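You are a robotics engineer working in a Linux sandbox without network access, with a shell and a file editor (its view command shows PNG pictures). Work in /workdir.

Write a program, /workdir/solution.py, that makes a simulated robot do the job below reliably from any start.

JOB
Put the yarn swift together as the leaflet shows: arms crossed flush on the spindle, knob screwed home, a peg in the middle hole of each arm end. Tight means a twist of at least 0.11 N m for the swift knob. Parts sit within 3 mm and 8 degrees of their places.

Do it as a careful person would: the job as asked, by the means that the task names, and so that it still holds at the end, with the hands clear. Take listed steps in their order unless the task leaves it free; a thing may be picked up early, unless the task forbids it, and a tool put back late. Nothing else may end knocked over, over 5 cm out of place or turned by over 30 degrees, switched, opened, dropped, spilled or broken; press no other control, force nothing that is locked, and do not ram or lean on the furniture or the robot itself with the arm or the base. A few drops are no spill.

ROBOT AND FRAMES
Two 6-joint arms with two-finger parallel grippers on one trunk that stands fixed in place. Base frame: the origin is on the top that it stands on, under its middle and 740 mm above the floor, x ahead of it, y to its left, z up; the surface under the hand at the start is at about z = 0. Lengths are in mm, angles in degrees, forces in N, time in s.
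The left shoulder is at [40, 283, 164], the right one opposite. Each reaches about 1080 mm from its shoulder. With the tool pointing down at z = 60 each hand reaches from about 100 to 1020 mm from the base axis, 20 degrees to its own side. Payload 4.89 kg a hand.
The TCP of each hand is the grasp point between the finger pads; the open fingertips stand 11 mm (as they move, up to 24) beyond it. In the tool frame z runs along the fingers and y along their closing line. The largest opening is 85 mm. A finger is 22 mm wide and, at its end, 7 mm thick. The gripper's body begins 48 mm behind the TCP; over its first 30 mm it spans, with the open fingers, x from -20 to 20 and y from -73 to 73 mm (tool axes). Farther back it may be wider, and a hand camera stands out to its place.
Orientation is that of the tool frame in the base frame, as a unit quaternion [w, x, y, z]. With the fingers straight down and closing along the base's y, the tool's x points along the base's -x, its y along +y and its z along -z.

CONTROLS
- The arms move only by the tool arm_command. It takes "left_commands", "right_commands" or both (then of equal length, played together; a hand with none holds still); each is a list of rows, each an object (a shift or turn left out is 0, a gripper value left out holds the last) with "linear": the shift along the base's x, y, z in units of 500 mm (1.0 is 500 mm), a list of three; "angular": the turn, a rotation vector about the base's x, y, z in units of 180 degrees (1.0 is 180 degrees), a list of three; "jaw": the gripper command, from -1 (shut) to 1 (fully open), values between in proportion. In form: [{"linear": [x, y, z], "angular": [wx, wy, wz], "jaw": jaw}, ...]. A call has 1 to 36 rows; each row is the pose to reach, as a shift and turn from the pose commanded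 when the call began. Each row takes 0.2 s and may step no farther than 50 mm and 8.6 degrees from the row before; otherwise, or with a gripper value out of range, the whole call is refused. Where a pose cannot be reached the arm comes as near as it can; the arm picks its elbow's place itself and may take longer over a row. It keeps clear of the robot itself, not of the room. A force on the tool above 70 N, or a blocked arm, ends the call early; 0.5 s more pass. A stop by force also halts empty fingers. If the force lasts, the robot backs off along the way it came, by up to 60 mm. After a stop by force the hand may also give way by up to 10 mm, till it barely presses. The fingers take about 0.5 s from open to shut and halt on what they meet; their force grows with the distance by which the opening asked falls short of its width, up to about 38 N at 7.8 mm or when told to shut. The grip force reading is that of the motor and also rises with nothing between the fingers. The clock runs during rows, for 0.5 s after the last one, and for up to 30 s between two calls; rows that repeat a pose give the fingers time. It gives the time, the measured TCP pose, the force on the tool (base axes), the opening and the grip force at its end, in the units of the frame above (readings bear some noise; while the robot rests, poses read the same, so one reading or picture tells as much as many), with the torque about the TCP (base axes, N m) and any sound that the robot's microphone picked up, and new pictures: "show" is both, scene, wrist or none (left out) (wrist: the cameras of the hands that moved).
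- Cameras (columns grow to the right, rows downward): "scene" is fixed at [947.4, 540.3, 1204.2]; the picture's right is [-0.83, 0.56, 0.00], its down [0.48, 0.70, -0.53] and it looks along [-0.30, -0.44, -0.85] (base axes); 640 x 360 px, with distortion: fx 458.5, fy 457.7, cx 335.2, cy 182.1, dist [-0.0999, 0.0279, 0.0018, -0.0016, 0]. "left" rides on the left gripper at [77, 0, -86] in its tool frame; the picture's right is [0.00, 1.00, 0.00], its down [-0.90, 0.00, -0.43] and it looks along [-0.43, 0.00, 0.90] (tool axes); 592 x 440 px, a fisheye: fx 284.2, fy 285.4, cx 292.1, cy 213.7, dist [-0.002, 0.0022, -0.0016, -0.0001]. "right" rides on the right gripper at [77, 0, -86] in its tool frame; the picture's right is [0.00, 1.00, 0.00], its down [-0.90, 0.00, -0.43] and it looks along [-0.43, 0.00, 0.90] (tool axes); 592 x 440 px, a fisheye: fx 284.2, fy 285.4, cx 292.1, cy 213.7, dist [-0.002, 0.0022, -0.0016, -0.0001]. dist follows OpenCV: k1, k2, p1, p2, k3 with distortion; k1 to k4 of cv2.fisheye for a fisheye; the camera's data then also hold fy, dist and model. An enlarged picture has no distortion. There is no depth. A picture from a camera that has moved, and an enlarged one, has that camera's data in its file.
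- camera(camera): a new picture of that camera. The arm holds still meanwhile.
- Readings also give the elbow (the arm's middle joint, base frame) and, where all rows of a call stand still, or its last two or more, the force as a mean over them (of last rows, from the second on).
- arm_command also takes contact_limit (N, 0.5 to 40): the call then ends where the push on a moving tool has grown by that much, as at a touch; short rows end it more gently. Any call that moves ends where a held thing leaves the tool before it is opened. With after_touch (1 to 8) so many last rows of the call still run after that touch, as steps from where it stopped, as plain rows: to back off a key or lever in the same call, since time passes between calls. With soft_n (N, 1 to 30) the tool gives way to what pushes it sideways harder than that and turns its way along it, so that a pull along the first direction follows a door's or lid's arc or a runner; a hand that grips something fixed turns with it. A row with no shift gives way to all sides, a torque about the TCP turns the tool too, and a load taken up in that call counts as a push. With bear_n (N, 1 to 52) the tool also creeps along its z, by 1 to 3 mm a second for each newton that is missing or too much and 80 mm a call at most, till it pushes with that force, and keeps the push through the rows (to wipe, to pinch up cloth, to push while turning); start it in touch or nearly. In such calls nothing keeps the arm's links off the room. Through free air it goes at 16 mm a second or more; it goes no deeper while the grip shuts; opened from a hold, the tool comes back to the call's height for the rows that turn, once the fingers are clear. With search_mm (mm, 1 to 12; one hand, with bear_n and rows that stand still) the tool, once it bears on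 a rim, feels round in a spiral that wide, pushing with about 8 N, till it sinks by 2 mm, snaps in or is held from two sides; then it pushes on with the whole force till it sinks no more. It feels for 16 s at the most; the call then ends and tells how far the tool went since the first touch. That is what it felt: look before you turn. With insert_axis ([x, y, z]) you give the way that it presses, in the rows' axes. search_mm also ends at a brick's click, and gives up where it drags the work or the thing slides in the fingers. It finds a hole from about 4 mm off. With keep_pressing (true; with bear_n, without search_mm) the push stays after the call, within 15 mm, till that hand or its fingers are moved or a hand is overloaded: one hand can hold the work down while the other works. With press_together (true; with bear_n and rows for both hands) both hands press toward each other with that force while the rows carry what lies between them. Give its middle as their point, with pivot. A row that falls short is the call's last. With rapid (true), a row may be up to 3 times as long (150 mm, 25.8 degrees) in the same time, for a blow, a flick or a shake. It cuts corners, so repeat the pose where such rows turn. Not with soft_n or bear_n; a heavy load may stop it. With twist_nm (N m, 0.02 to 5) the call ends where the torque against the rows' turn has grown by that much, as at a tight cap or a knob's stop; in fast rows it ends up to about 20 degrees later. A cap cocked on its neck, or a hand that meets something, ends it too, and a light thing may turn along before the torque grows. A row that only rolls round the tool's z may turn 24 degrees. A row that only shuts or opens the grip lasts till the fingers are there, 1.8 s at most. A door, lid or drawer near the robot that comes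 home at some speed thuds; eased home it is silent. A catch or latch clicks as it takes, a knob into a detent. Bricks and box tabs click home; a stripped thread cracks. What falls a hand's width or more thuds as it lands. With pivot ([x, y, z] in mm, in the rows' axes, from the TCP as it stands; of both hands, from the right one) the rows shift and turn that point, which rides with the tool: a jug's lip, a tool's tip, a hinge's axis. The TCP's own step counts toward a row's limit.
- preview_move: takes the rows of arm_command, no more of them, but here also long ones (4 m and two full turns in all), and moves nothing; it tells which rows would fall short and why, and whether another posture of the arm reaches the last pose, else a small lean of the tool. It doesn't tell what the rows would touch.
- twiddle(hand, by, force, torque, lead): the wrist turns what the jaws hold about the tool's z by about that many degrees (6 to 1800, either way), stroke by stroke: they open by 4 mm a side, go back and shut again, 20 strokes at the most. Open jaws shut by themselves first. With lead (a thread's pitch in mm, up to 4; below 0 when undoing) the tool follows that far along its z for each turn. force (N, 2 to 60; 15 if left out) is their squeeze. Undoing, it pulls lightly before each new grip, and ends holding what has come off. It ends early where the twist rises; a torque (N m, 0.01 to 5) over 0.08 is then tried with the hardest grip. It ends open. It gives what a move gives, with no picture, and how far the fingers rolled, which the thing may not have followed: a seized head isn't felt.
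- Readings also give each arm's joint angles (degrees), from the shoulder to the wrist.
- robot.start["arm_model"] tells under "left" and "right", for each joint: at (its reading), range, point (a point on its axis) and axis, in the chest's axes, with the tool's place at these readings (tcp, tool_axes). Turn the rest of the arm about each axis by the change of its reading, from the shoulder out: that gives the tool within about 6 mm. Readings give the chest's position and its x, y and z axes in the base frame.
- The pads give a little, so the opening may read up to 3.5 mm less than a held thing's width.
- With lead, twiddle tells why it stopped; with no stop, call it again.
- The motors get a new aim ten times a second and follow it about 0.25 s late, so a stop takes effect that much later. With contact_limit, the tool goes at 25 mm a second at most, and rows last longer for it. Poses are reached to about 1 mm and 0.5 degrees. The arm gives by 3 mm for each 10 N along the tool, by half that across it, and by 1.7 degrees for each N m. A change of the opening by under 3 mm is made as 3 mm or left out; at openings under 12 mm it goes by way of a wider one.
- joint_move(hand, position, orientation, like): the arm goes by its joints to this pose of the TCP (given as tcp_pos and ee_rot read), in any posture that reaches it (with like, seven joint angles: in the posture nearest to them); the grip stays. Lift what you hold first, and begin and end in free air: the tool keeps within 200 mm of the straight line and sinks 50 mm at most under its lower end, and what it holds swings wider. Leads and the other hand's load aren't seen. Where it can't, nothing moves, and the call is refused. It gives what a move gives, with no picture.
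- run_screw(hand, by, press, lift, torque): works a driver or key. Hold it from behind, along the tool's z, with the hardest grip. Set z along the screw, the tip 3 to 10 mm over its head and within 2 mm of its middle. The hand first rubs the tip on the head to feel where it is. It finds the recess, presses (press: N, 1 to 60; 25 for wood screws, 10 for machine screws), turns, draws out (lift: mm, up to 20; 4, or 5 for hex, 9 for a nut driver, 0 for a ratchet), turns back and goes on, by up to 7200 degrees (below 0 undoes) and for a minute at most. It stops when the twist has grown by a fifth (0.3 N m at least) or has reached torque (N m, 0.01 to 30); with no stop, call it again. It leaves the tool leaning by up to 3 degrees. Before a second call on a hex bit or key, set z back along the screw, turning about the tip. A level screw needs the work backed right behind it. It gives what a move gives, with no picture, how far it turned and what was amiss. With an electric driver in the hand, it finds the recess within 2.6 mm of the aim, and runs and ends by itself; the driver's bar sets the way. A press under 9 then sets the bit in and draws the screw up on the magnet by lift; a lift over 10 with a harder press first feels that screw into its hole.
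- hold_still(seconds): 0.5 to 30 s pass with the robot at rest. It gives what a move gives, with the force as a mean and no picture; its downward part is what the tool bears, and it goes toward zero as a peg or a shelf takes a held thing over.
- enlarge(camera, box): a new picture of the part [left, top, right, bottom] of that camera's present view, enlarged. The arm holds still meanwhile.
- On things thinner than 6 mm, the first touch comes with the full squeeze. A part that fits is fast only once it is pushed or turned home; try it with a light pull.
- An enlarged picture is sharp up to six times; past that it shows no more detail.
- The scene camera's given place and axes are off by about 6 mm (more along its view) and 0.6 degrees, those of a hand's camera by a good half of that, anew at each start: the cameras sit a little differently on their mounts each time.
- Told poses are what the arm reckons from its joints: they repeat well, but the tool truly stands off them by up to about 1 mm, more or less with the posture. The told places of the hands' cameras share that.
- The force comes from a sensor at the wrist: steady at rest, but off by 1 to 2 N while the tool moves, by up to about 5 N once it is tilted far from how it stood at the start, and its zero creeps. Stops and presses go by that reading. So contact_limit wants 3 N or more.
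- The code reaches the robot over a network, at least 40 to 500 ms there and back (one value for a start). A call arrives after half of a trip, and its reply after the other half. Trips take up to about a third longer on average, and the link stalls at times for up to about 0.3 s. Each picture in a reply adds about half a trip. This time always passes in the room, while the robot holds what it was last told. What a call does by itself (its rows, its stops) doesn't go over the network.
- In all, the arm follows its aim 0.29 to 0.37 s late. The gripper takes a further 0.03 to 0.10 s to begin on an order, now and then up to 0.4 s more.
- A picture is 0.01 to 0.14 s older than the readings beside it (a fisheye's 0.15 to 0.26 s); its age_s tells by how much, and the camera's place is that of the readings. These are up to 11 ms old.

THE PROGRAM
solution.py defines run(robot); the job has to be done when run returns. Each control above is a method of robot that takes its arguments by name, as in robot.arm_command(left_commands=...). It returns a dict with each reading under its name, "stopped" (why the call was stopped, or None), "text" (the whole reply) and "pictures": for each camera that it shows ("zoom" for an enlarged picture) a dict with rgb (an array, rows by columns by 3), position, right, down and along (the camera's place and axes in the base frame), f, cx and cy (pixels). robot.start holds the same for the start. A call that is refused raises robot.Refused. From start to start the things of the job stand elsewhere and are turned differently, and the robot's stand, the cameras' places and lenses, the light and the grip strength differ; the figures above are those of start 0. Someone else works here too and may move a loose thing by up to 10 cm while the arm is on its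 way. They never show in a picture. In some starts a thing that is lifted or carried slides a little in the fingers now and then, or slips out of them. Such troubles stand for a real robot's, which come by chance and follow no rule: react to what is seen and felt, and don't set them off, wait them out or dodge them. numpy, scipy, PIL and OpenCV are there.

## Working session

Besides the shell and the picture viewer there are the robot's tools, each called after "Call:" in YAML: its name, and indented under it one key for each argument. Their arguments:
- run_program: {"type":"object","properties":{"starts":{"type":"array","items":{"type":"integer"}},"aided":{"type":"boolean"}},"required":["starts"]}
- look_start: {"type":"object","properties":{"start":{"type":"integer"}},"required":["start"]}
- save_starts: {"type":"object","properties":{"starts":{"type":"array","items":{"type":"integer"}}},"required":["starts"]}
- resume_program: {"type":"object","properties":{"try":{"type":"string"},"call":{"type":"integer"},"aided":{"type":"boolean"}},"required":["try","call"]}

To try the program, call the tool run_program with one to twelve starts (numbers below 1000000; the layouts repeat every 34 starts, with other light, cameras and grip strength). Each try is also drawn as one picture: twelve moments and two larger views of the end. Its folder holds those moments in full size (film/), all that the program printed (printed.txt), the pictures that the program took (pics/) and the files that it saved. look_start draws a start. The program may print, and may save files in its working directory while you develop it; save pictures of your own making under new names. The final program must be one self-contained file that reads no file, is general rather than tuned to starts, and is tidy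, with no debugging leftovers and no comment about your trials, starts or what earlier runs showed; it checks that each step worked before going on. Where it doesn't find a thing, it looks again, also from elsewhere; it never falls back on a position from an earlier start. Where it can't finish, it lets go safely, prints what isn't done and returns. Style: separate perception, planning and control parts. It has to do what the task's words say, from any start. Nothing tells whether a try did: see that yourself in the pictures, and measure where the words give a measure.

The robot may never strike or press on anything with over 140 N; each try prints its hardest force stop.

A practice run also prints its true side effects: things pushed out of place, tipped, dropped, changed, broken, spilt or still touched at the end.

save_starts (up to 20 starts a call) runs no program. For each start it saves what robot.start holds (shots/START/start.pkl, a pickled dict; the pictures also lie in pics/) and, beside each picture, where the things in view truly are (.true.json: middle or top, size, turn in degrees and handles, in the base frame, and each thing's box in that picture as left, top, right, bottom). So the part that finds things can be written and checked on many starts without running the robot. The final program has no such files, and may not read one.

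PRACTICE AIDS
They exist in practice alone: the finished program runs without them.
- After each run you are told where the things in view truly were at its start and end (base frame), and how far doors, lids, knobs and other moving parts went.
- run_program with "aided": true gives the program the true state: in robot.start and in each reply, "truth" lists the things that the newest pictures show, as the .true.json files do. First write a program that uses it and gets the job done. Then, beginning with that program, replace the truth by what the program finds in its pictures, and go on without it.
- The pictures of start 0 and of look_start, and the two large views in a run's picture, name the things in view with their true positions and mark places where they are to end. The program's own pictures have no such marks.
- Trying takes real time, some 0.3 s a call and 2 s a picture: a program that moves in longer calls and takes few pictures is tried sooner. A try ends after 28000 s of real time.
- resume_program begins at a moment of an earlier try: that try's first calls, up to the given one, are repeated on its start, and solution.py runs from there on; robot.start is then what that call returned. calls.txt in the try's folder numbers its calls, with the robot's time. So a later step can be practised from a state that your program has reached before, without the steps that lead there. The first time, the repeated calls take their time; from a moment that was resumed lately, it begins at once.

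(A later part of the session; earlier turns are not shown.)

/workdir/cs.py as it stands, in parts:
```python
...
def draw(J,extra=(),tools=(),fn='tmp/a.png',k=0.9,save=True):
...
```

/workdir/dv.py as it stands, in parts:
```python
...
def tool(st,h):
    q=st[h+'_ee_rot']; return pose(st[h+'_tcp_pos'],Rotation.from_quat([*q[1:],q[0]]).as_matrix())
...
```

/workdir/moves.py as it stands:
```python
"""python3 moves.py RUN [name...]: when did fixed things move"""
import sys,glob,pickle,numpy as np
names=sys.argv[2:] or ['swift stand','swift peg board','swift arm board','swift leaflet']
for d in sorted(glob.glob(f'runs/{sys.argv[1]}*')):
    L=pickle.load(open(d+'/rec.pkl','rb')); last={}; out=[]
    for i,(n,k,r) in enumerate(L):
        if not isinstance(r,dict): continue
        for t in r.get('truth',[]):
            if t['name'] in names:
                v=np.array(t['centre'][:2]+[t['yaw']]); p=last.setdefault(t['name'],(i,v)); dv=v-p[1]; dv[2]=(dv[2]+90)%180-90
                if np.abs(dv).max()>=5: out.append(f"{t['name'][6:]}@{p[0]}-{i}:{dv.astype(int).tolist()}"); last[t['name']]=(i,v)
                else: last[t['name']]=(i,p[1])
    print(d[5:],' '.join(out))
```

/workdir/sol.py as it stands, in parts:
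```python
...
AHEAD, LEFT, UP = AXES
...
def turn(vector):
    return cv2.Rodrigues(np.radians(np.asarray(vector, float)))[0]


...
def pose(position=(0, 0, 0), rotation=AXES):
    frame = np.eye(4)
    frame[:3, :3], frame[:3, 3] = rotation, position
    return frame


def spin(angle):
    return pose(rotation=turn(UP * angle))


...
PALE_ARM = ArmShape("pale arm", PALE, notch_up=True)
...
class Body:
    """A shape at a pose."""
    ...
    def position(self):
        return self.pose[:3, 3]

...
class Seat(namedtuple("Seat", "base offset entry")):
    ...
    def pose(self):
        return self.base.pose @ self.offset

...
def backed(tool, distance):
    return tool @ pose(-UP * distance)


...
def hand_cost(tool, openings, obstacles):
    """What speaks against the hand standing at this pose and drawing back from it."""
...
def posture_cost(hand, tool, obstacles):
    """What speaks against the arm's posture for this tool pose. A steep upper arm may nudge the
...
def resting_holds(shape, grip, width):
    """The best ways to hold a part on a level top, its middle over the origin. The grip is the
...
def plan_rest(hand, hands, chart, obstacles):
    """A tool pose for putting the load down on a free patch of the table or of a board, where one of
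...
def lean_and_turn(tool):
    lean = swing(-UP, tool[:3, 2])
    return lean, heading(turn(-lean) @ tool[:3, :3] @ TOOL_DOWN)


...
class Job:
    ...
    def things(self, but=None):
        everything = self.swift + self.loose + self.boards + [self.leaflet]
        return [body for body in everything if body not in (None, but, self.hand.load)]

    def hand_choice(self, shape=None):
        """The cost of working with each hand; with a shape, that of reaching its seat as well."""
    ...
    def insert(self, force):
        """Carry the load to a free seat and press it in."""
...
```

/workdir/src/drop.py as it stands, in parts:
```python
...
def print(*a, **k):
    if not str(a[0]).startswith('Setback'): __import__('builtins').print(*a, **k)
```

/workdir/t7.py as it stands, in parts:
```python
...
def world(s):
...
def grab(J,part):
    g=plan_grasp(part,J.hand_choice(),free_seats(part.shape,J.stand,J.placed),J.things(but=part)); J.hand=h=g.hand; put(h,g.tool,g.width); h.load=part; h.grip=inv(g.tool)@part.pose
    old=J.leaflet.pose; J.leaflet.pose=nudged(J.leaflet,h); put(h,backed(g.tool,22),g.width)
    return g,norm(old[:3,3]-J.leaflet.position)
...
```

```bash
cd /workdir && cat rp.py mont.py; python3 moves.py 022; ls runs/022_start15 runs/022_start15/pics | head -30
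```

```text
"""offline replay of a recorded run: job = upto(run, N) gives the Job just after call N"""
import glob, pickle, os
from dv import *
def load(run):
    L=pickle.load(open(f'runs/{run}/rec.pkl','rb'))
    files=sorted(glob.glob(f'runs/{run}/pics/*.png'),key=lambda f:int(os.path.basename(f).split('_')[0]))
    k=0; files=[f for f in files if not os.path.basename(f).startswith('000')]
    for i,(n,kw,r) in enumerate(L):
        if isinstance(r,dict) and r.get('pictures'):
            for c,p in r['pictures'].items():
                if i==0:
                    g=glob.glob(f'runs/{run}/pics/000_{c}.png'); p['file']=g[0] if g else None
                else: p['file']=files[k]; k+=1; assert c in p['file'],(c,p['file'])
    return L
def pic(L,i,c=None):
    P=L[i][2]['pictures']; p=P[c] if c else next(iter(P.values()))
    if p['rgb'] is None and p['file']: p['rgb']=cv2.imread(p['file'])[...,::-1].copy()
    return p
class Stop(BaseException): pass
class Replay:
    replay=True
    class Refused(Exception): pass
    def __init__(s,L,N):
        s.L,s.N,s.i=L,N,0; s.start=L[0][2]
        for c,p in s.start['pictures'].items():
            pic(L,0,c)
            if p['rgb'] is None: p['rgb']=np.zeros((440,592,3),'u1')
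    def __getattr__(s,name):
        def call(**k):
            s.i+=1
            if s.i>s.N or s.i>=len(s.L): raise Stop
            n,kw,r=s.L[s.i]
            if n!=name: print('diverged at',s.i,n,name); raise Stop
            if isinstance(r,str): raise s.Refused(r)
            if r.get('pictures'): pic(s.L,s.i)
            return r
        return call
def upto(run,N):
    L=load(run); job=Job(Replay(L,N)); job.L=L
    try: job.perform()
    except Stop: pass
    return job
def state(L,i):
    while 'left_tcp_pos' not in L[i][2]: i-=1
    return L[i][2]
def mounts(run):
    out=[]
    for l in open(f'runs/{run}/trace.txt'):
        if 'mount_correction' in l and 'None' not in l:
            v=np.array(l[l.index('[')+1:l.index(']')].split(),float); out.append(pose(v[:3],turn(v[3:])))
    return dict(zip(('left','right'),out))
def view(run,L,i):
    h=L[i][1]['camera']; st=state(L,i); p=pic(L,i)
    return View(p,camera_pose(p)@mounts(run).get(h,np.eye(4)),[Body(gripper_shape(st[h+'_width']),tool(st,h))])
def show(L,idx,cols=3,size=420): mont([(str(i),pic(L,i)['rgb']) for i in idx],cols,size)
def tr(L,i,key=''):
    return [(t['name'].replace('swift ',''),t['centre'],t['yaw'],t['tilt']) for t in L[i][2].get('truth',[]) if key in t['name']]
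import pickle,sys,numpy as np,cv2
def mont(ims,cols=3,size=500,fn='tmp/a.png'):
    o=[]
    for name,im in ims:
        s=size/max(im.shape[:2]); im=cv2.resize(im,None,fx=s,fy=s,interpolation=cv2.INTER_AREA); c=np.zeros((size,size,3),'u1'); c[:im.shape[0],:im.shape[1]]=im[:size,:size]
        cv2.putText(c,name,(4,14),0,.5,(255,255,0),1,cv2.LINE_AA); o.append(c)
    while len(o)%cols: o.append(o[0]*0)
    cv2.imwrite(fn,np.vstack([np.hstack(o[i:i+cols]) for i in range(0,len(o),cols)])[...,::-1])
if __name__=='__main__':
    L={l[0]:l for l in pickle.load(open(sys.argv[1]+'/log.pkl','rb'))}
    mont([(n,L[n][3]['rgb']) for n in sys.argv[2:]])
022_start1 
022_start13 leaflet@170-184:[6, 0, -1] leaflet@190-245:[10, 1, -3]
022_start15 leaflet@67-68:[16, -2, 4]
022_start22 leaflet@216-218:[11, 3, -3] leaflet@220-221:[8, -1, -1]
022_start24 leaflet@168-182:[52, 18, -12] leaflet@341-342:[-64, -1, 11] leaflet@370-374:[10, 2, -3]
022_start25 leaflet@652-653:[9, 2, -7]
022_start27 leaflet@36-37:[7, -4, 2] leaflet@92-93:[11, -5, 3] leaflet@122-123:[2, 5, 1]
022_start3 leaflet@30-64:[19, -3, 5] leaflet@96-110:[12, -3, 3] leaflet@406-407:[-31, 0, -6]
runs/022_start15:
calls.txt
film
film.png
pics
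printed.txt
rec.pkl
solution.py
trace.txt

runs/022_start15/pics:
000_left.json
000_left.png
000_right.json
000_right.png
000_scene.json
000_scene.png
004_left.json
004_left.png
006_left.json
006_left.png
009_zoom.json
009_zoom.png
011_zoom.json
011_zoom.png
015_zoom.json
015_zoom.png
018_zoom.json
018_zoom.png
022_right.json
```

```bash
cd /workdir && cat dv.py t7.py t9.py cs.py | head -200
```

```text
import os; os.system('python3 /workdir/build.py')
import pickle, time, json, sys, numpy as np, cv2
import sol as S
from sol import *
from mont import mont
np.set_printoptions(precision=2,suppress=True,linewidth=170)
def log(r): return {l[0]:l for l in pickle.load(open(f'runs/{r}/log.pkl','rb'))}
def tool(st,h):
    q=st[h+'_ee_rot']; return pose(st[h+'_tcp_pos'],Rotation.from_quat([*q[1:],q[0]]).as_matrix())
def mkview(l,mount=np.eye(4)):
    _,h,st,p=l
    return View(p,camera_pose(p)@mount,[Body(gripper_shape(st[h+'_width']),tool(st,h))])
def overlay(view,bodies,around=()):
    im=view.picture['rgb'].copy(); k=1 if not view.fisheye else 2
    if k>1: im=cv2.resize(im,None,fx=k,fy=k)
    s=sight(bodies,view,around)
    if len(s.points):
        f=edge_offsets(view,s,.4)[1]
        for u,o,g in zip(s.pixels,s.outline,f):
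            u=(u+.5)*k-.5
            cv2.circle(im,(int(u[0]*16),int(u[1]*16)),22,((0,255,0) if o else (0,255,255)) if g else (255,0,255),-1,cv2.LINE_AA,4)
    return im
def ps(b):
    T=b.pose if hasattr(b,'pose') else b
    return f'{T[:3,3].round(2)} h{heading(T):.1f} tilt{swing(UP,T[:3,2])[:2].round(1)}'
def ms(m): return f'(o{m.outline:.2f} e{m.edges:.2f} n{m.count})'
from t6 import *
import time
class FC:
    GRID=Chart.GRID
    def edge_distance(s,p): return np.maximum(0,np.minimum(np.minimum(720-p[...,0],p[...,0]-160),np.minimum(p[...,1]+635,558-p[...,1])))
def world(s):
    J=job(s); T=[t for k in range(s,140,34) if os.path.exists(f'shots/{k}') for t in truth(k)]
    seen=set(); J.chart=FC(); LF=pickle.load(open('leaflets.pkl','rb')); T+=[LF[s]] if s in LF else []
    for t in T:
        n,c,y=t['name'],np.array(t['centre'],float),t['yaw']; key=(n,tuple((c//15).tolist()) if n=='swift peg' else 0)
        if key in seen: continue
        seen.add(key)
        if 'leaflet' in n: J.leaflet=Body(LEAFLET,pose((*c[:2],0))@spin(y-90)@pose((96,0,0)))
        elif 'board' in n: J.boards.append(Body(Shape('board',[Block(UP*9,np.array(t['size'])/2)]),pose((*c[:2],0))@spin(y)))
        elif 'stand' in n: J.stand=Body(STAND,pose((*c[:2],0))@spin(y))
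        elif n=='pale arm': J.loose.append(Body(PALE_ARM,pose(c)@spin(y)))
        elif n=='dark arm': J.loose.append(Body(DARK_ARM,pose(c)@spin(y)))
        elif n=='swift knob': J.loose.append(Body(KNOB,pose(c-[0,0,11.5])))
        elif n=='swift peg': J.loose.append(Body(PEG,pose(c-[0,0,49])))
    J.leaflet=J.leaflet or Body(LEAFLET,pose((256,0,0)))
    return J
def put(h,tool,w):
    j=h.linkage.solve(tool,1.0); full=np.array(h.readings[h.side+'_joint angles']); full[h.linkage.used]=j
    h.readings.update({h.side+'_tcp_pos':tool[:3,3],h.side+'_ee_rot':np.roll(Rotation.from_matrix(tool[:3,:3]).as_quat(),1),h.side+'_joint angles':full,h.side+'_width':w})
    if h.load: h.load.pose=tool@h.grip
def grab(J,part):
    g=plan_grasp(part,J.hand_choice(),free_seats(part.shape,J.stand,J.placed),J.things(but=part)); J.hand=h=g.hand; put(h,g.tool,g.width); h.load=part; h.grip=inv(g.tool)@part.pose
    old=J.leaflet.pose; J.leaflet.pose=nudged(J.leaflet,h); put(h,backed(g.tool,22),g.width)
    return g,norm(old[:3,3]-J.leaflet.position)
if __name__=='__main__':
  for s in range(34):
    J=world(s); out=[]
    for shape in ARMS:
        part=[b for b in J.loose if b.shape is shape][0]
        g,push=grab(J,part); h=J.hand
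        seat=plan_mount(h,free_seats(shape,J.stand,J.placed),J.things())
        r=route(h,shifted(seat.pose,UP*(seat.entry+(28 if shape is DARK_ARM else 18)))@inv(h.grip),J.things(),25)
        out.append(f'{shape.name[:4]} {h.side[0]} push{push:.0f} z{max(p[2,3] for p in r):.0f} a{wrapped(heading(seat.pose)-heading(J.stand.pose),90):.0f}')
        part.pose=seat.pose; h.load=None; J.placed.append(part); J.loose.remove(part)
    print(s,*out,sep=' | ')
"""recovery planning on random fallen parts: python3 t9.py seed count"""
from t8 import *
def placed_world(s,n,rng):
    J=world(s); st=J.stand
    for shape in ORDER[:n]:
        part=min([b for b in J.loose if b.shape is shape],key=lambda b:norm(b.position-st.position))
        seats=free_seats(shape,st,J.placed); seat=seats[0][1] if shape is not PEG else seats[rng.integers(len(seats))][1]
        part.pose=shifted(seat.pose,-UP*7.5*(shape is KNOB)); J.placed.append(part); J.loose.remove(part)
    return J
def lay(shape,rng,p,z0):
    yaw=rng.uniform(0,360)
    if shape is PEG: return pose((*p[:2],z0+8.6))@spin(yaw)@pose(rotation=turn(LEFT*89))@pose(-UP*55)
    if shape is KNOB:
        k=rng.integers(3); return pose((*p[:2],z0+(13,10,16.5)[k]))@spin(yaw)@pose(rotation=turn(LEFT*(0,180,90)[k]))@pose(-UP*13)
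    k=rng.integers(4); return pose((*p[:2],z0+(9,14)[k%2]))@spin(yaw)@pose(rotation=turn(AHEAD*90*k))
def fallen(J,part,rng):
    src=part.middle; ob=J.things(but=part)
    while True:
        p=src+(J.stand.position-src)*rng.uniform(0,1.3)+rng.normal(0,50,3); p[2]=0
        on=footprint_distance(J.boards,p[None])[0]<-15
        part.pose=lay(part.shape,rng,p,18*on)
        free=lambda:clearance(part.cloud+0.3*UP,ob)>0 and J.chart.edge_distance(part.middle)>30
        if not free(): continue
        if part.shape is PEG and not on and rng.random()<.6:
            way=unit(np.cross(part.axis,UP))*rng.choice([-1,1]); piv=None
            for i in range(90):
                old=part.pose; part.pose=shifted(old,way*1.5)
                if not free():
                    part.pose=old; c=part.cloud; d=np.min([b.distance(c+way*2+0.3*UP) for b in ob],axis=0); piv=c[d.argmin()]; break
            if piv is not None:
                sg=np.sign(np.cross(carry(part.pose,UP*55)-piv,way)[2]); part.pose=shifted(part.pose,-way*.8)
                for i in range(40):
                    old=part.pose; part.pose=motion(np.r_[0,0,0,0,0,sg*1.5],piv)@old
                    if not free(): part.pose=old; break
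        return
def settle(J,part):
    z0=18*(footprint_distance(J.boards,part.middle[None])[0]<0); t=angle_between(part.axis,UP)
    if part.shape in ARMS:
        goal=0 if t<50 else 90 if t<119 else 180; al=part.pose[:3,0]
        R=min((turn(al*a)@part.pose[:3,:3] for a in np.arange(-90,91,1.)),key=lambda R:abs(angle_between(R[:,2],UP)-goal)+.01*norm(R-part.pose[:3,:3]))
        part.pose=pose(part.position,R)
    else:
        ax=UP if t<22 else -UP if t>150 else unit(part.axis*[1,1,0]); part.pose=motion(np.r_[0,0,0,swing(part.axis,ax)],part.middle)@part.pose
    part.pose=shifted(part.pose,UP*(z0-part.cloud[:,2].min()))
def recover(J,part):
    out=''
    for n in range(8):
        seats=free_seats(part.shape,J.stand,J.placed)
        g=plan_grasp(part,J.hand_choice(),seats,J.things(but=part))
        if g is None:
            d=plan_drag(part,J.hand_choice(),J.things(but=part))
            if d is None: return out+'X'
            out+='d'; part.pose=shifted(part.pose,d[2]*(24 if part.shape is PEG else 45)); continue
        J.hand=h=g.hand; h.load=part; h.grip=inv(g.tool)@part.pose; put(h,backed(g.tool,22),g.width)
        if g.direct:
            try: plan_mount(h,seats,J.things()); return out+'M'
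            except Setback: out+='m'
        try: t=plan_rest(h,J.hand_choice(part.shape),J.chart,J.things())
        except Setback: return out+'R'
        put(h,t,g.width); h.load=None; settle(J,part); out+='p'
    return out+'?'
if __name__=='__main__':
    ims=[]
    for k in range(int(sys.argv[1]),int(sys.argv[2])):
        rng=np.random.default_rng(k); s=int(rng.integers(34)); n=int(rng.choice([0,1,2,2,3,4,5,6,6]))
        J=placed_world(s,n,rng); shape=ORDER[n]
        part=min([b for b in J.loose if b.shape is shape],key=lambda b:norm(b.position-J.stand.position))
        fallen(J,part,rng); t0=time.time(); tilt=angle_between(part.axis,UP); r=recover(J,part)
        print(f'{k}:{shape.name[0]}{n}/{tilt:.0f}:{r}({time.time()-t0:.0f})',end=' ',flush=True)
"""loader for runs/*/cases.pkl"""
from t7 import *
SH={s.name:s for s in (STAND,PALE_ARM,DARK_ARM,KNOB,PEG,LEAFLET)}
def ub(b):
    n,T,bl=b
    return Body(SH[n] if bl is None else Shape(n,[Block(c,h) for c,h in bl]),T.copy())
def uv(v):
    p,T,r=v
    return View(dict(p,rgb=cv2.imread(p['file'])[...,::-1].copy()),T,[ub(b) for b in r])
def cases(pat='020',kind='identify'):
    import glob
    for f in sorted(glob.glob(f'runs/{pat}*/cases.pkl')):
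        run=f.split('/')[1]
        for c in pickle.load(open(f,'rb')):
            if c['kind']==kind: c['run']=run; c['start']=int(run.split('start')[1]); yield c
def cworld(c,chart=True):
    J=job(c['start']%34); J.chart=Chart([uv(v) for v in c['chart']]) if chart else FC()
    A=[ub(b) for b in c['around']]
    J.stand=A[0]; J.placed=A[1:1+c['placed']]; rest=A[1+c['placed']:]
    J.boards=[b for b in rest if b.shape.name=='board']; J.leaflet=next((b for b in rest if b.shape is LEAFLET),None)
    J.loose=[b for b in rest if b not in J.boards and b is not J.leaflet]
    part=Body(SH[c['part'][0]],c['result'].copy()); J.loose.append(part)
    return J,part
def draw(J,extra=(),tools=(),fn='tmp/a.png',k=0.9,save=True):
    im=np.full((int(760*k),int(1400*k),3),255,'u1')
    def px(p): p=np.atleast_2d(p); return np.c_[(700-p[:,1])*k,(860-p[:,0])*k].astype(int)
    g=Chart.GRID[::2,::2].reshape(-1,2)@AXES[:2]
    for u in px(g[J.chart.edge_distance(g)>0]): cv2.circle(im,tuple(map(int,u)),1,(230,210,200),-1)
    for b in J.things()+list(extra):
        col={'board':(80,160,80),'stand':(90,90,90),'pale arm':(60,190,220),'dark arm':(30,60,120),'knob':(0,0,255),'peg':(0,120,255),'leaflet':(160,160,160)}[b.shape.name]
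        if b.shape is LEAFLET: cv2.polylines(im,[px(carry(b.pose,[(0,-210,0),(0,210,0),(-193,210,0),(-193,-210,0)]))],True,col,2); continue
        for bl in b.shape.blocks:
            pts=carry(b.pose,bl.centre+bl.half*np.array(list(product((-1,1),repeat=3))))
            cv2.polylines(im,[cv2.convexHull(px(pts))],True,col,1)
        if b.shape is PEG: cv2.circle(im,tuple(map(int,px(b.middle)[0])),6,(0,0,255),-1)
    for t in tools:
        for u in px(carry(t,gripper_cloud(30))): cv2.circle(im,tuple(map(int,u)),1,(200,0,200),-1)
    if save: cv2.imwrite(fn,im)
    return im
```

```bash
cd /workdir && cat src/a_model.py
```

```text
"""Put a yarn swift together: pale arm, dark arm, knob, four pegs.

The file has four parts: models of the things, perception, planning and control.
Lengths are in mm, angles in degrees, forces in N. A pose is a 4 x 4 matrix; a
step is a shift followed by a rotation vector.
"""
from collections import namedtuple
from functools import cached_property, lru_cache, partial
from itertools import product

import cv2
import numpy as np
from numpy.linalg import inv, norm
from scipy.ndimage import map_coordinates
from scipy.optimize import least_squares
from scipy.spatial.transform import Rotation
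from scipy.stats import siegelslopes


class Setback(Exception):
    """Something did not go as planned; the step has to be looked at anew."""


# ======================================================================================
# Models: geometry and the shapes of the things
# ======================================================================================

AXES = np.eye(3)
AHEAD, LEFT, UP = AXES
TOOL_DOWN = np.diag([-1.0, 1.0, -1.0])
PALE, BROWN, RED, METAL = range(4)

SPINDLE_TOP = 62.0
ARM_SEAT = 41.0          # height of the middle of an arm on the stand
KNOB_START = 59.0        # height of the knob's foot where the thread takes it
KNOB_HOME = 51.5
THREAD_PITCH = 1.25
HOLE_PLACES = (105.0, 135.0, 165.0)
PIN_LENGTH = 12.0
SHAFT = 14.0             # a peg's width below its head
BOARD_TOP = 18.0


def unit(vectors):
    return vectors / np.maximum(norm(vectors, axis=-1, keepdims=True), 1e-9)


def dot(first, second):
    return np.sum(first * second, axis=-1)


def wrapped(angle, period=360.0):
    return (angle + period / 2) % period - period / 2


def turn(vector):
    return cv2.Rodrigues(np.radians(np.asarray(vector, float)))[0]


def turn_vector(rotation):
    return Rotation.from_matrix(rotation).as_rotvec(degrees=True)


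def angle_between(first, second):
    return np.degrees(np.arctan2(norm(np.cross(first, second)), np.dot(first, second)))


def swing(start, end):
    """The shortest rotation vector that takes one direction to another."""
    axis = np.cross(start, end)
    if norm(axis) < 1e-6:
        axis = np.cross(start, AXES[np.argmin(np.abs(start))])
    return unit(axis) * angle_between(start, end)


def pose(position=(0, 0, 0), rotation=AXES):
    frame = np.eye(4)
    frame[:3, :3], frame[:3, 3] = rotation, position
    return frame


def spin(angle):
    return pose(rotation=turn(UP * angle))


def carry(frame, points):
    return np.asarray(points, float) @ frame[:3, :3].T + frame[:3, 3]


def shifted(frame, shift):
    return pose(shift) @ frame


def motion(step, pivot):
    """The rigid motion that turns about a pivot and shifts it."""
    rotation = turn(step[3:])
    return pose(pivot + step[:3] - rotation @ pivot, rotation)


def difference(end, start):
    return np.r_[end[:3, 3] - start[:3, 3], turn_vector(end[:3, :3] @ start[:3, :3].T)]


def heading(frame):
    return np.degrees(np.arctan2(frame[1, 0], frame[0, 0]))


def circle(count):
    angles = np.arange(count) * 2 * np.pi / count
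    return np.c_[np.cos(angles), np.sin(angles), np.zeros(count)]


def edge_rows(points, first, second, colour, rounding=0.0, detail=np.inf):
    """Edge samples: point, the normals of the two faces that meet there, colour, the radius
    by which the edge is rounded and the coarsest pixel at which it still shows as a crease."""
    first, second = np.broadcast_to(first, points.shape), np.broadcast_to(second, points.shape)
    return np.c_[points, first, second, np.tile([colour, rounding, detail], (len(points), 1))]


def box_edges(centre, half, bevel, colour, rounded=False):
    rows = []
    for along, i, j in ((0, 1, 2), (1, 2, 0), (2, 0, 1)):
        reach = half[along] - bevel - 1
        run = np.outer(np.linspace(-reach, reach, max(2, int(min(reach, 6 + reach / 3)))), AXES[along])
        detail = 0.25 if along == 0 else np.inf
        for first, second in product((AXES[i], -AXES[i]), (AXES[j], -AXES[j])):
            corner = centre + run + first * half[i] + second * half[j]
            slope = unit(first + second)
            if rounded:
                rows.append(edge_rows(corner - bevel * (first + second), first, second, colour, bevel))
            else:
                rows.append(edge_rows(corner - bevel * second, first, slope, colour, detail=detail))
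                rows.append(edge_rows(corner - bevel * first, slope, second, colour, detail=detail))
    return rows


def profile_normals(profile):
    run = np.diff(profile, axis=0)
    return unit(np.c_[run[:, 1], -run[:, 0]])


def ring_edges(profile, colours, centre=(0, 0, 0), rounding=0.0):
    """The circles at the inner corners of a turned (radius, height) profile."""
    normals = profile_normals(profile)
    colours = np.broadcast_to(colours, len(normals))
    rows = []
    for (radius, height), first, second, colour in zip(profile[1:], normals, normals[1:], colours[1:]):
        out = circle(int(4 * radius) + 4)
        rows.append(edge_rows(centre + out * radius + UP * height, out * first[0] + UP * first[1],
                              out * second[0] + UP * second[1], colour, rounding))
    return rows


def flank_edges(profile, colours, eye):
    """The lines along which the flanks of a turned profile curve out of sight."""
    normals = profile_normals(profile)
    colours = np.broadcast_to(colours, len(normals))
    rows = []
    for start, end, (outward, upward), colour in zip(profile, profile[1:], normals, colours):
        if outward < 0.1:
            continue
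        cosine = (start[0] - upward * (eye[2] - start[1]) / outward) / max(norm(eye[:2]), 1e-6)
        if abs(cosine) >= 1:
            continue
        count = int(norm(np.subtract(end, start)) / 1.6) + 1
        run = np.linspace(start, end, 2 * count + 1)[1::2]
        for side in (-1, 1):
            angle = np.arctan2(eye[1], eye[0]) + side * np.arccos(cosine)
            out = np.array([np.cos(angle), np.sin(angle), 0])
            points = run[:, :1] * out + run[:, 1:] * UP
            normal, lean = out * outward + UP * upward, 0.1 * unit(eye - points)
            rows.append(edge_rows(points, normal + lean, normal - lean, colour))
    return rows


Block = namedtuple("Block", "centre half round", defaults=[False])


class Shape:
    """A solid. Its blocks, boxes or upright cylinders, enclose it roughly; a passing hand keeps
    the berth from it."""
    colours = ()
    berth = 14.0

    def __init__(self, name, blocks):
        self.name = name
        self.blocks = [Block(np.array(b.centre, float), np.array(b.half, float), b.round) for b in blocks]

    def distance(self, points):
        nearest = np.inf
        for block in self.blocks:
            offset = np.abs(points - block.centre)
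            x, y, z = np.moveaxis(offset - block.half, -1, 0)
            if block.round:
                x, y = np.hypot(offset[..., 0], offset[..., 1]) - block.half[0], -np.inf
            outside = np.sqrt(np.maximum(x, 0) ** 2 + np.maximum(y, 0) ** 2 + np.maximum(z, 0) ** 2)
            nearest = np.minimum(nearest, outside + np.minimum(np.maximum(np.maximum(x, y), z), 0))
        return nearest

    def meets(self, starts, directions):
        """Which of these rays run into a block."""
        hit = np.zeros(len(directions), bool)
        directions = np.where(np.abs(directions) < 1e-6, 1e-6, directions)
        for block in self.blocks:
            middle = (block.centre - starts) / directions
            spread = (block.half - 0.4) / np.abs(directions)
            enters, leaves = (middle - spread).max(axis=1), (middle + spread).min(axis=1)
            if block.round:
                flat, offset = directions[:, :2], (block.centre - starts)[..., :2]
                closest = dot(offset, flat) / dot(flat, flat)
                room = block.half[0] ** 2 - dot(offset, offset) + closest * dot(offset, flat)
                chord = np.sqrt(np.maximum(room, 0) / dot(flat, flat))
                enters, leaves = np.maximum(enters, closest - chord), np.minimum(leaves, closest + chord)
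            hit |= leaves > np.maximum(enters, 0.5)
        return hit


class StandShape(Shape):
    colours = (PALE, BROWN)
    spindle = [(4, 33), (4, 59), (4, 61), (3, SPINDLE_TOP), (0, SPINDLE_TOP)]

    def __init__(self):
        super().__init__("stand", [Block((0, 0, 11), (110, 22, 11)), Block((0, 0, 11), (22, 110, 11)),
                                   Block((0, 0, 27), (30, 30, 5), True), Block((0, 0, 47), (4, 4, 15), True)])
        rows = ring_edges([(27.9, 22), (27.9, 29.9), (0, 29.9)], BROWN, rounding=2.0)
        rows += ring_edges([(0, 22.2), (29.9, 22.2), (29.9, 30)], BROWN) + ring_edges(self.spindle[2:], METAL)
        for foot in self.blocks[:2]:
            edges = np.vstack(box_edges(foot.centre, foot.half, 3.0, PALE, rounded=True))
            rows.append(edges[(norm(edges[:, :2], axis=1) > 33) & (edges[:, 2] > 6)])
        self.fixed = np.vstack(rows)

    def edges(self, eye):
        return np.vstack([self.fixed] + flank_edges(self.spindle[:2], METAL, eye))

    def inside(self, points):
        return self.distance(points) < -0.9


class ArmShape(Shape):
    """An arm about its middle, x along it, the peg holes upward."""
    width = 28.0
    middle = np.zeros(3)

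    def __init__(self, name, colour, notch_up):
        level = -4.5 if notch_up else 4.5
        super().__init__(name, [Block((-97.15, 0, 0), (82.85, 14, 9)), Block((97.15, 0, 0), (82.85, 14, 9)),
                                Block((0, 0, level), (14.3, 14, 4.5))])
        self.colours, self.notch_up = (colour,), notch_up
        rows = [row for block in self.blocks for row in box_edges(block.centre, block.half, 0.8, colour)]
        rows += ring_edges([(6, 4.5), (5.4, 4.5), (4.4, 3.5), (4.4, -3.5), (5.4, -4.5), (6, -4.5)], colour, UP * level)
        for side, place in product((-1, 1), HOLE_PLACES):
            rows += ring_edges([(6, 9), (4.8, 9), (3.8, 8), (3.8, 0)], colour, AHEAD * side * place)
        self.fixed = np.vstack(rows)
        self.cloud = np.array(list(product(np.linspace(-180, 180, 49), (-14, 0, 14), (-9, 9))))

    def edges(self, eye):
        return self.fixed

    def inside(self, points):
        x, y, z = np.abs(points[..., 0]), np.abs(points[..., 1]), points[..., 2]
        notch = (x < 15.2) & (z > -0.9 if self.notch_up else z < 0.9)
        holes = (np.hypot(x, y) < 5.6) | ((z > 0) & (np.hypot(np.abs(np.abs(x - 135) - 15) - 15, y) < 5))
        return (x < 179.2) & (y < 13.9) & (np.abs(z) < 8.9) & (y + np.abs(z) < 22) & ~notch & ~holes


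class TurnedShape(Shape):
    """A knob or a peg: a profile turned about z, its foot at the origin."""

    def __init__(self, name, profile, colours, blocks, grip_height, width):
        super().__init__(name, blocks)
        self.profile, self.segment_colours = np.array(profile, float), colours
        self.colours, self.middle, self.width = tuple(set(colours)), UP * grip_height, width
        self.fixed = np.vstack(ring_edges(self.profile, colours))
        self.bore = self.profile[0, 0]
        self.outer = self.profile[np.argmin(self.profile[:, 1]):]
        heights = np.union1d(self.outer[:, 1], np.arange(0, self.outer[-1, 1], 8))
        self.cloud = np.vstack([circle(12) * self.radius(height) + UP * height for height in heights])

    def radius(self, heights):
        return np.interp(heights, self.outer[1:-1, 1], self.outer[1:-1, 0])

    def edges(self, eye):
        return np.vstack([self.fixed] + flank_edges(self.profile, self.segment_colours, eye))

    def inside(self, points):
        radius, height = np.hypot(points[..., 0], points[..., 1]), points[..., 2]
        bore = (radius < self.bore * 1.25) & (height < 3)
        return (radius < self.radius(height) - 0.15) & (height > 0.1) & (height < self.outer[-1, 1] - 0.1) & ~bore


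class LeafletShape(Shape):
    """The leaflet leans back like a tent; the origin is the middle of its front foot."""
    middle = -96 * AHEAD
    gyration = 200.0     # a push this far off its middle turns it by a radian for as long a way
    berth = 32.0

    def __init__(self):
        super().__init__("leaflet", [])

    def distance(self, points):
        x, y, z = np.moveaxis(points, -1, 0)
        section = np.maximum(np.maximum(0.859 * x + 0.512 * z, -0.991 * (x + 193) + 0.131 * z), z - 265)
        beside = np.abs(y) - 210
        return np.hypot(np.maximum(section, 0), np.maximum(beside, 0)) + np.minimum(np.maximum(section, beside), 0)


STAND = StandShape()
PALE_ARM = ArmShape("pale arm", PALE, notch_up=True)
DARK_ARM = ArmShape("dark arm", BROWN, notch_up=False)
ARMS = (PALE_ARM, DARK_ARM)
KNOB = TurnedShape(
    "knob", [(4.3, 3), (4.3, 0.7), (5, 0), (9, 0), (9, 4.5), (16.5, 7), (16.5, 19), (12, 23), (0, 23)], [RED] * 8,
    [Block((0, 0, 2.5), (9, 9, 2.5), True), Block((0, 0, 14), (16.5, 16.5, 9), True)], 13, 33.0)
PEG = TurnedShape(
    "peg", [(0, 0), (2.8, 0), (3.6, 1), (3.6, 11.99), (8, 12), (8, 16), (7, 20), (7, 82), (9.5, 87), (9.5, 93),
            (5, 98), (0, 98)], [PALE] * 7 + [RED] * 4,
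    [Block((0, 0, 6), (3.6, 3.6, 6), True), Block((0, 0, 48), (7.8, 7.8, 36), True),
     Block((0, 0, 90), (9.5, 9.5, 8), True)], 90, 19.0)
LEAFLET = LeafletShape()


class Body:
    """A shape at a pose."""

    def __init__(self, shape, frame):
        self.shape, self.pose = shape, frame

    @property
    def position(self):
        return self.pose[:3, 3]

    @property
    def axis(self):
        return self.pose[:3, 2]

    @property
    def middle(self):
        return carry(self.pose, self.shape.middle)

    @property
    def cloud(self):
        return carry(self.pose, self.shape.cloud)

    def local(self, points):
        return (points - self.position) @ self.pose[:3, :3]

    def distance(self, points):
        return self.shape.distance(self.local(points))

    def meets(self, starts, directions):
        return self.shape.meets(self.local(starts), directions @ self.pose[:3, :3])


def fingertip(opening):
    """How far the fingertips stand beyond the TCP."""
    return np.sqrt(57.5 ** 2 - (opening / 2 - 6) ** 2) - 33.4


def gripper_shape(opening):
    """The gripper as its own camera sees it."""
    tip, inner = fingertip(opening), opening / 2
    blocks = [Block((0, 0, -75), (25, 75, 27))]
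    for side in (-1, 1):
        blocks += [Block((0, side * (inner + 5), tip - 19), (12.5, 5.5, 20.5)),
                   Block((0, side * (inner + 12), tip - 28), (11, 5, 22)),
                   Block((0, side * (inner + 13), tip - 58), (21, 23, 19))]
    return Shape("gripper", blocks)


@lru_cache(maxsize=None)
def gripper_cloud(opening):
    """Points on the fingers, their linkage, the palm and the camera, in the tool frame."""
    tip, inner = fingertip(opening), opening / 2
    knuckle = np.array([62.0, -58.0]) + np.array([7.0, -24.0]) * (opening / 85) ** 1.5
    outline = np.array([(inner, tip - 37), (inner, tip), (inner + 7, tip), (inner + 13, tip - 14),
                        (inner + 15, tip - 37), (inner + 31, tip - 46), knuckle, (50, -105)])
    points = []
    for start, end in zip(outline, outline[1:]):
        for y, z in np.linspace(start, end, int(norm(end - start) / 7) + 2)[1:]:
            half = 11 if z > tip - 40 else 16
            points += product(np.linspace(-half, half, 4), (-y, y), [z])
    points += product((-20, 0, 20), np.linspace(-inner - 12, inner + 12, 7), (-48, -63))
    points += product((-20, 20), (-inner - 8, inner + 8), [tip - 39])
    points += product(np.linspace(40, 100, 6), np.linspace(-24, 24, 5), (-76, -100, -125))
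    return np.vstack([points] + [circle(20) * 42 + UP * z for z in (-78, -95, -115, -135, -160)])
```

```bash
cd /workdir && cat > tmp/u1.py <<'E'
import sys; sys.path.insert(0,'/workdir')
import os; os.chdir('/workdir')
from cs import *
J=world(15)
print([ (b.shape.name,b.position.round()) for b in J.things()])
part=[b for b in J.loose if b.shape is PALE_ARM][0]
part.pose=pose((482,-171,9))@spin(15.8)@pose(rotation=turn(AHEAD*180))
g,_=grab(J,part); h=J.hand
print(g.tool[:3,3])
for hold in resting_holds(PALE_ARM,h.grip,h.opening): print(hold.cost,hold.tilt,hold.sag,lean_and_turn(hold.tool))
ch=S.cheapest
def spy(options,fc,usual=0):
    for c,t in sorted(options,key=lambda p:p[0])[:40]:
        op=(h.opening,h.opening+11)
        print(round(c),t[:3,3].round(),lean_and_turn(t)[0].round(),hand_cost(t,op,J.things()),[posture_cost(h,backed(t,b),J.things()) for b in (0,45)],fc(t))
    return ch(options,fc,usual)
S.cheapest=spy
t=plan_rest(h,J.hand_choice(PALE_ARM),J.chart,J.things())
draw(J,[Body(PALE_ARM,t@h.grip)],[t])
E
python3 tmp/u1.py
```

```text
[('stand', array([506., -23.,   0.])), ('pale arm', array([ 494., -273.,   27.])), ('dark arm', array([ 500., -343.,   27.])), ('peg', array([433., 221.,   6.])), ('peg', array([419., 299.,   6.])), ('peg', array([507., 234.,   6.])), ('peg', array([492., 313.,   6.])), ('knob', array([660., 375.,   0.])), ('board', array([ 497., -308.,    0.])), ('board', array([500., 274.,   0.])), ('leaflet', array([283., -22.,   0.]))]
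[ 409.83 -191.42   27.54]
78.14817169598608 111.00000000000001 16.98171695986038 (array([69., -0.,  0.]), np.float64(0.0))
78.14817169598608 111.00000000000001 16.98171695986038 (array([-69.,  -0.,   0.]), np.float64(0.0))
86.6781315324318 114.00000000000001 13.781315324317664 (array([66., -0.,  0.]), np.float64(0.0))
145 [603. 163.  41.] [ 18. -67.   0.] inf [inf, inf] inf
145 [636. 172.  41.] [-18.  67.   0.] 1.690301759162253 [np.float64(21.954438711477696), np.float64(15.814327992961)] 27.471938723551883
150 [537. 394.  41.] [-34.  60.   0.] 1.690301759162253 [np.float64(4.692200138832134), np.float64(4.751603850290634)] 10.205815350968466
151 [ 303. -283.   41.] [-67. -18.   0.] inf [inf, inf] inf
151 [557. 397.  41.] [-18.  67.   0.] 6.432774804862039 [np.float64(17.33267603365476), np.float64(4.081612341762172)] 32.271833625732164
155 [603. 163.  42.] [ 17. -64.   0.] inf [inf, inf] inf
158 [ 286. -303.   41.] [-60. -35.   0.] inf [inf, inf] inf
158 [517. 394.  41.] [-34.  60.   0.] 1.690301759162253 [np.float64(4.742857708343492), np.float64(4.8009736168915085)] 10.266763077726878
159 [537. 393.  42.] [-33.  57.   0.] 0.0 [np.float64(4.700998834757381), np.float64(4.759081166015115)] 6.832689122750887
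160 [557. 397.  42.] [-17.  64.   0.] 4.739185362759358 [np.float64(4.075736099020222), np.float64(4.082627729956213)] 15.634606412210697
160 [563. 395.  41.] [ -0. -69.   0.] inf [inf, inf] inf
160 [ 305. -297.   41.] [69. -0.  0.] inf [inf, inf] inf
160 [ 303. -283.   42.] [-64. -17.   0.] 99.16252965996702 [inf, inf] inf
162 [ 305. -263.   41.] [-69.   0.   0.] 7.362964500969047 [inf, inf] inf
165 [537. 397.  41.] [-18.  67.   0.] 1.690301759162253 [np.float64(13.865408737059509), np.float64(4.114944400570577)] 19.33119819789488
167 [ 287. -303.   42.] [-57. -33.   0.] inf [inf, inf] inf
167 [517. 393.  42.] [-33.  57.   0.] 0.0 [np.float64(4.750957262436922), np.float64(4.807812914677394)] 6.892998827955641
168 [499. 405.  41.] [-49.  49.   0.] 1.690301759162253 [np.float64(5.524135813161173), np.float64(5.631237205427388)] 11.26702672943378
170 [544. 408.  41.] [ 18. -67.   0.] inf [inf, inf] inf
172 [ 305. -263.   42.] [-66.   0.   0.] 2.175173092144501 [inf, inf] inf
173 [537. 397.  42.] [-17.  64.   0.] 0.0 [np.float64(4.110575117990649), np.float64(4.115667618356783)] 6.2008535316350315
174 [504. 388.  41.] [ 18. -67.   0.] inf [inf, inf] inf
176 [519. 405.  41.] [-49.  49.   0.] 1.690301759162253 [np.float64(5.452215403790091), np.float64(5.560365151517782)] 11.177552130523079
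177 [597. 415.  41.] [ 0. 69. -0.] 14.75015841687553 [np.float64(3.5668426401024917), np.float64(3.5212614795352875)] 35.286616484191114
177 [499. 405.  42.] [-47.  47.   0.] 0.0 [np.float64(5.537999209520918), np.float64(5.642709562371772)] 7.897895551164769
182 [583. 397.  41.] [-18. -67.   0.] inf [inf, np.float64(131.46173620205067)] inf
183 [603. 186.  41.] [ 35. -60.   0.] inf [inf, inf] inf
185 [519. 405.  42.] [-47.  47.   0.] 0.0 [np.float64(5.46725156558149), np.float64(5.572907832857789)] 7.809491278335263
186 [597. 415.  42.] [ 0. 66. -0.] 12.481630976912133 [np.float64(3.558605243758029), np.float64(3.514093768867643)] 30.74132419428776
189 [652. 184.  41.] [-35.  60.   0.] 1.690301759162253 [np.float64(2.4366932828337036), np.float64(2.5989664875602547)] 8.116466499634441
192 [603. 187.  42.] [ 33. -57.   0.] inf [inf, inf] inf
481 [ 383. -483.   38.] [-64. -17.   0.] inf [inf, inf] inf
481 [ 403. -483.   38.] [-64. -17.   0.] inf [inf, inf] inf
482 [ 385. -463.   38.] [-66.   0.   0.] inf [inf, inf] inf
483 [ 383. -503.   38.] [-64. -17.   0.] inf [inf, inf] inf
483 [ 403. -503.   38.] [-64. -17.   0.] inf [inf, inf] inf
484 [ 385. -483.   38.] [-66.   0.   0.] inf [inf, inf] inf
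485 [ 405. -463.   38.] [-66.   0.   0.] inf [inf, inf] inf
485 [ 372. -464.   38.] [-64.  17.   0.] inf [inf, inf] inf
486 [ 405. -483.   38.] [-66.   0.   0.] inf [inf, inf] inf
```

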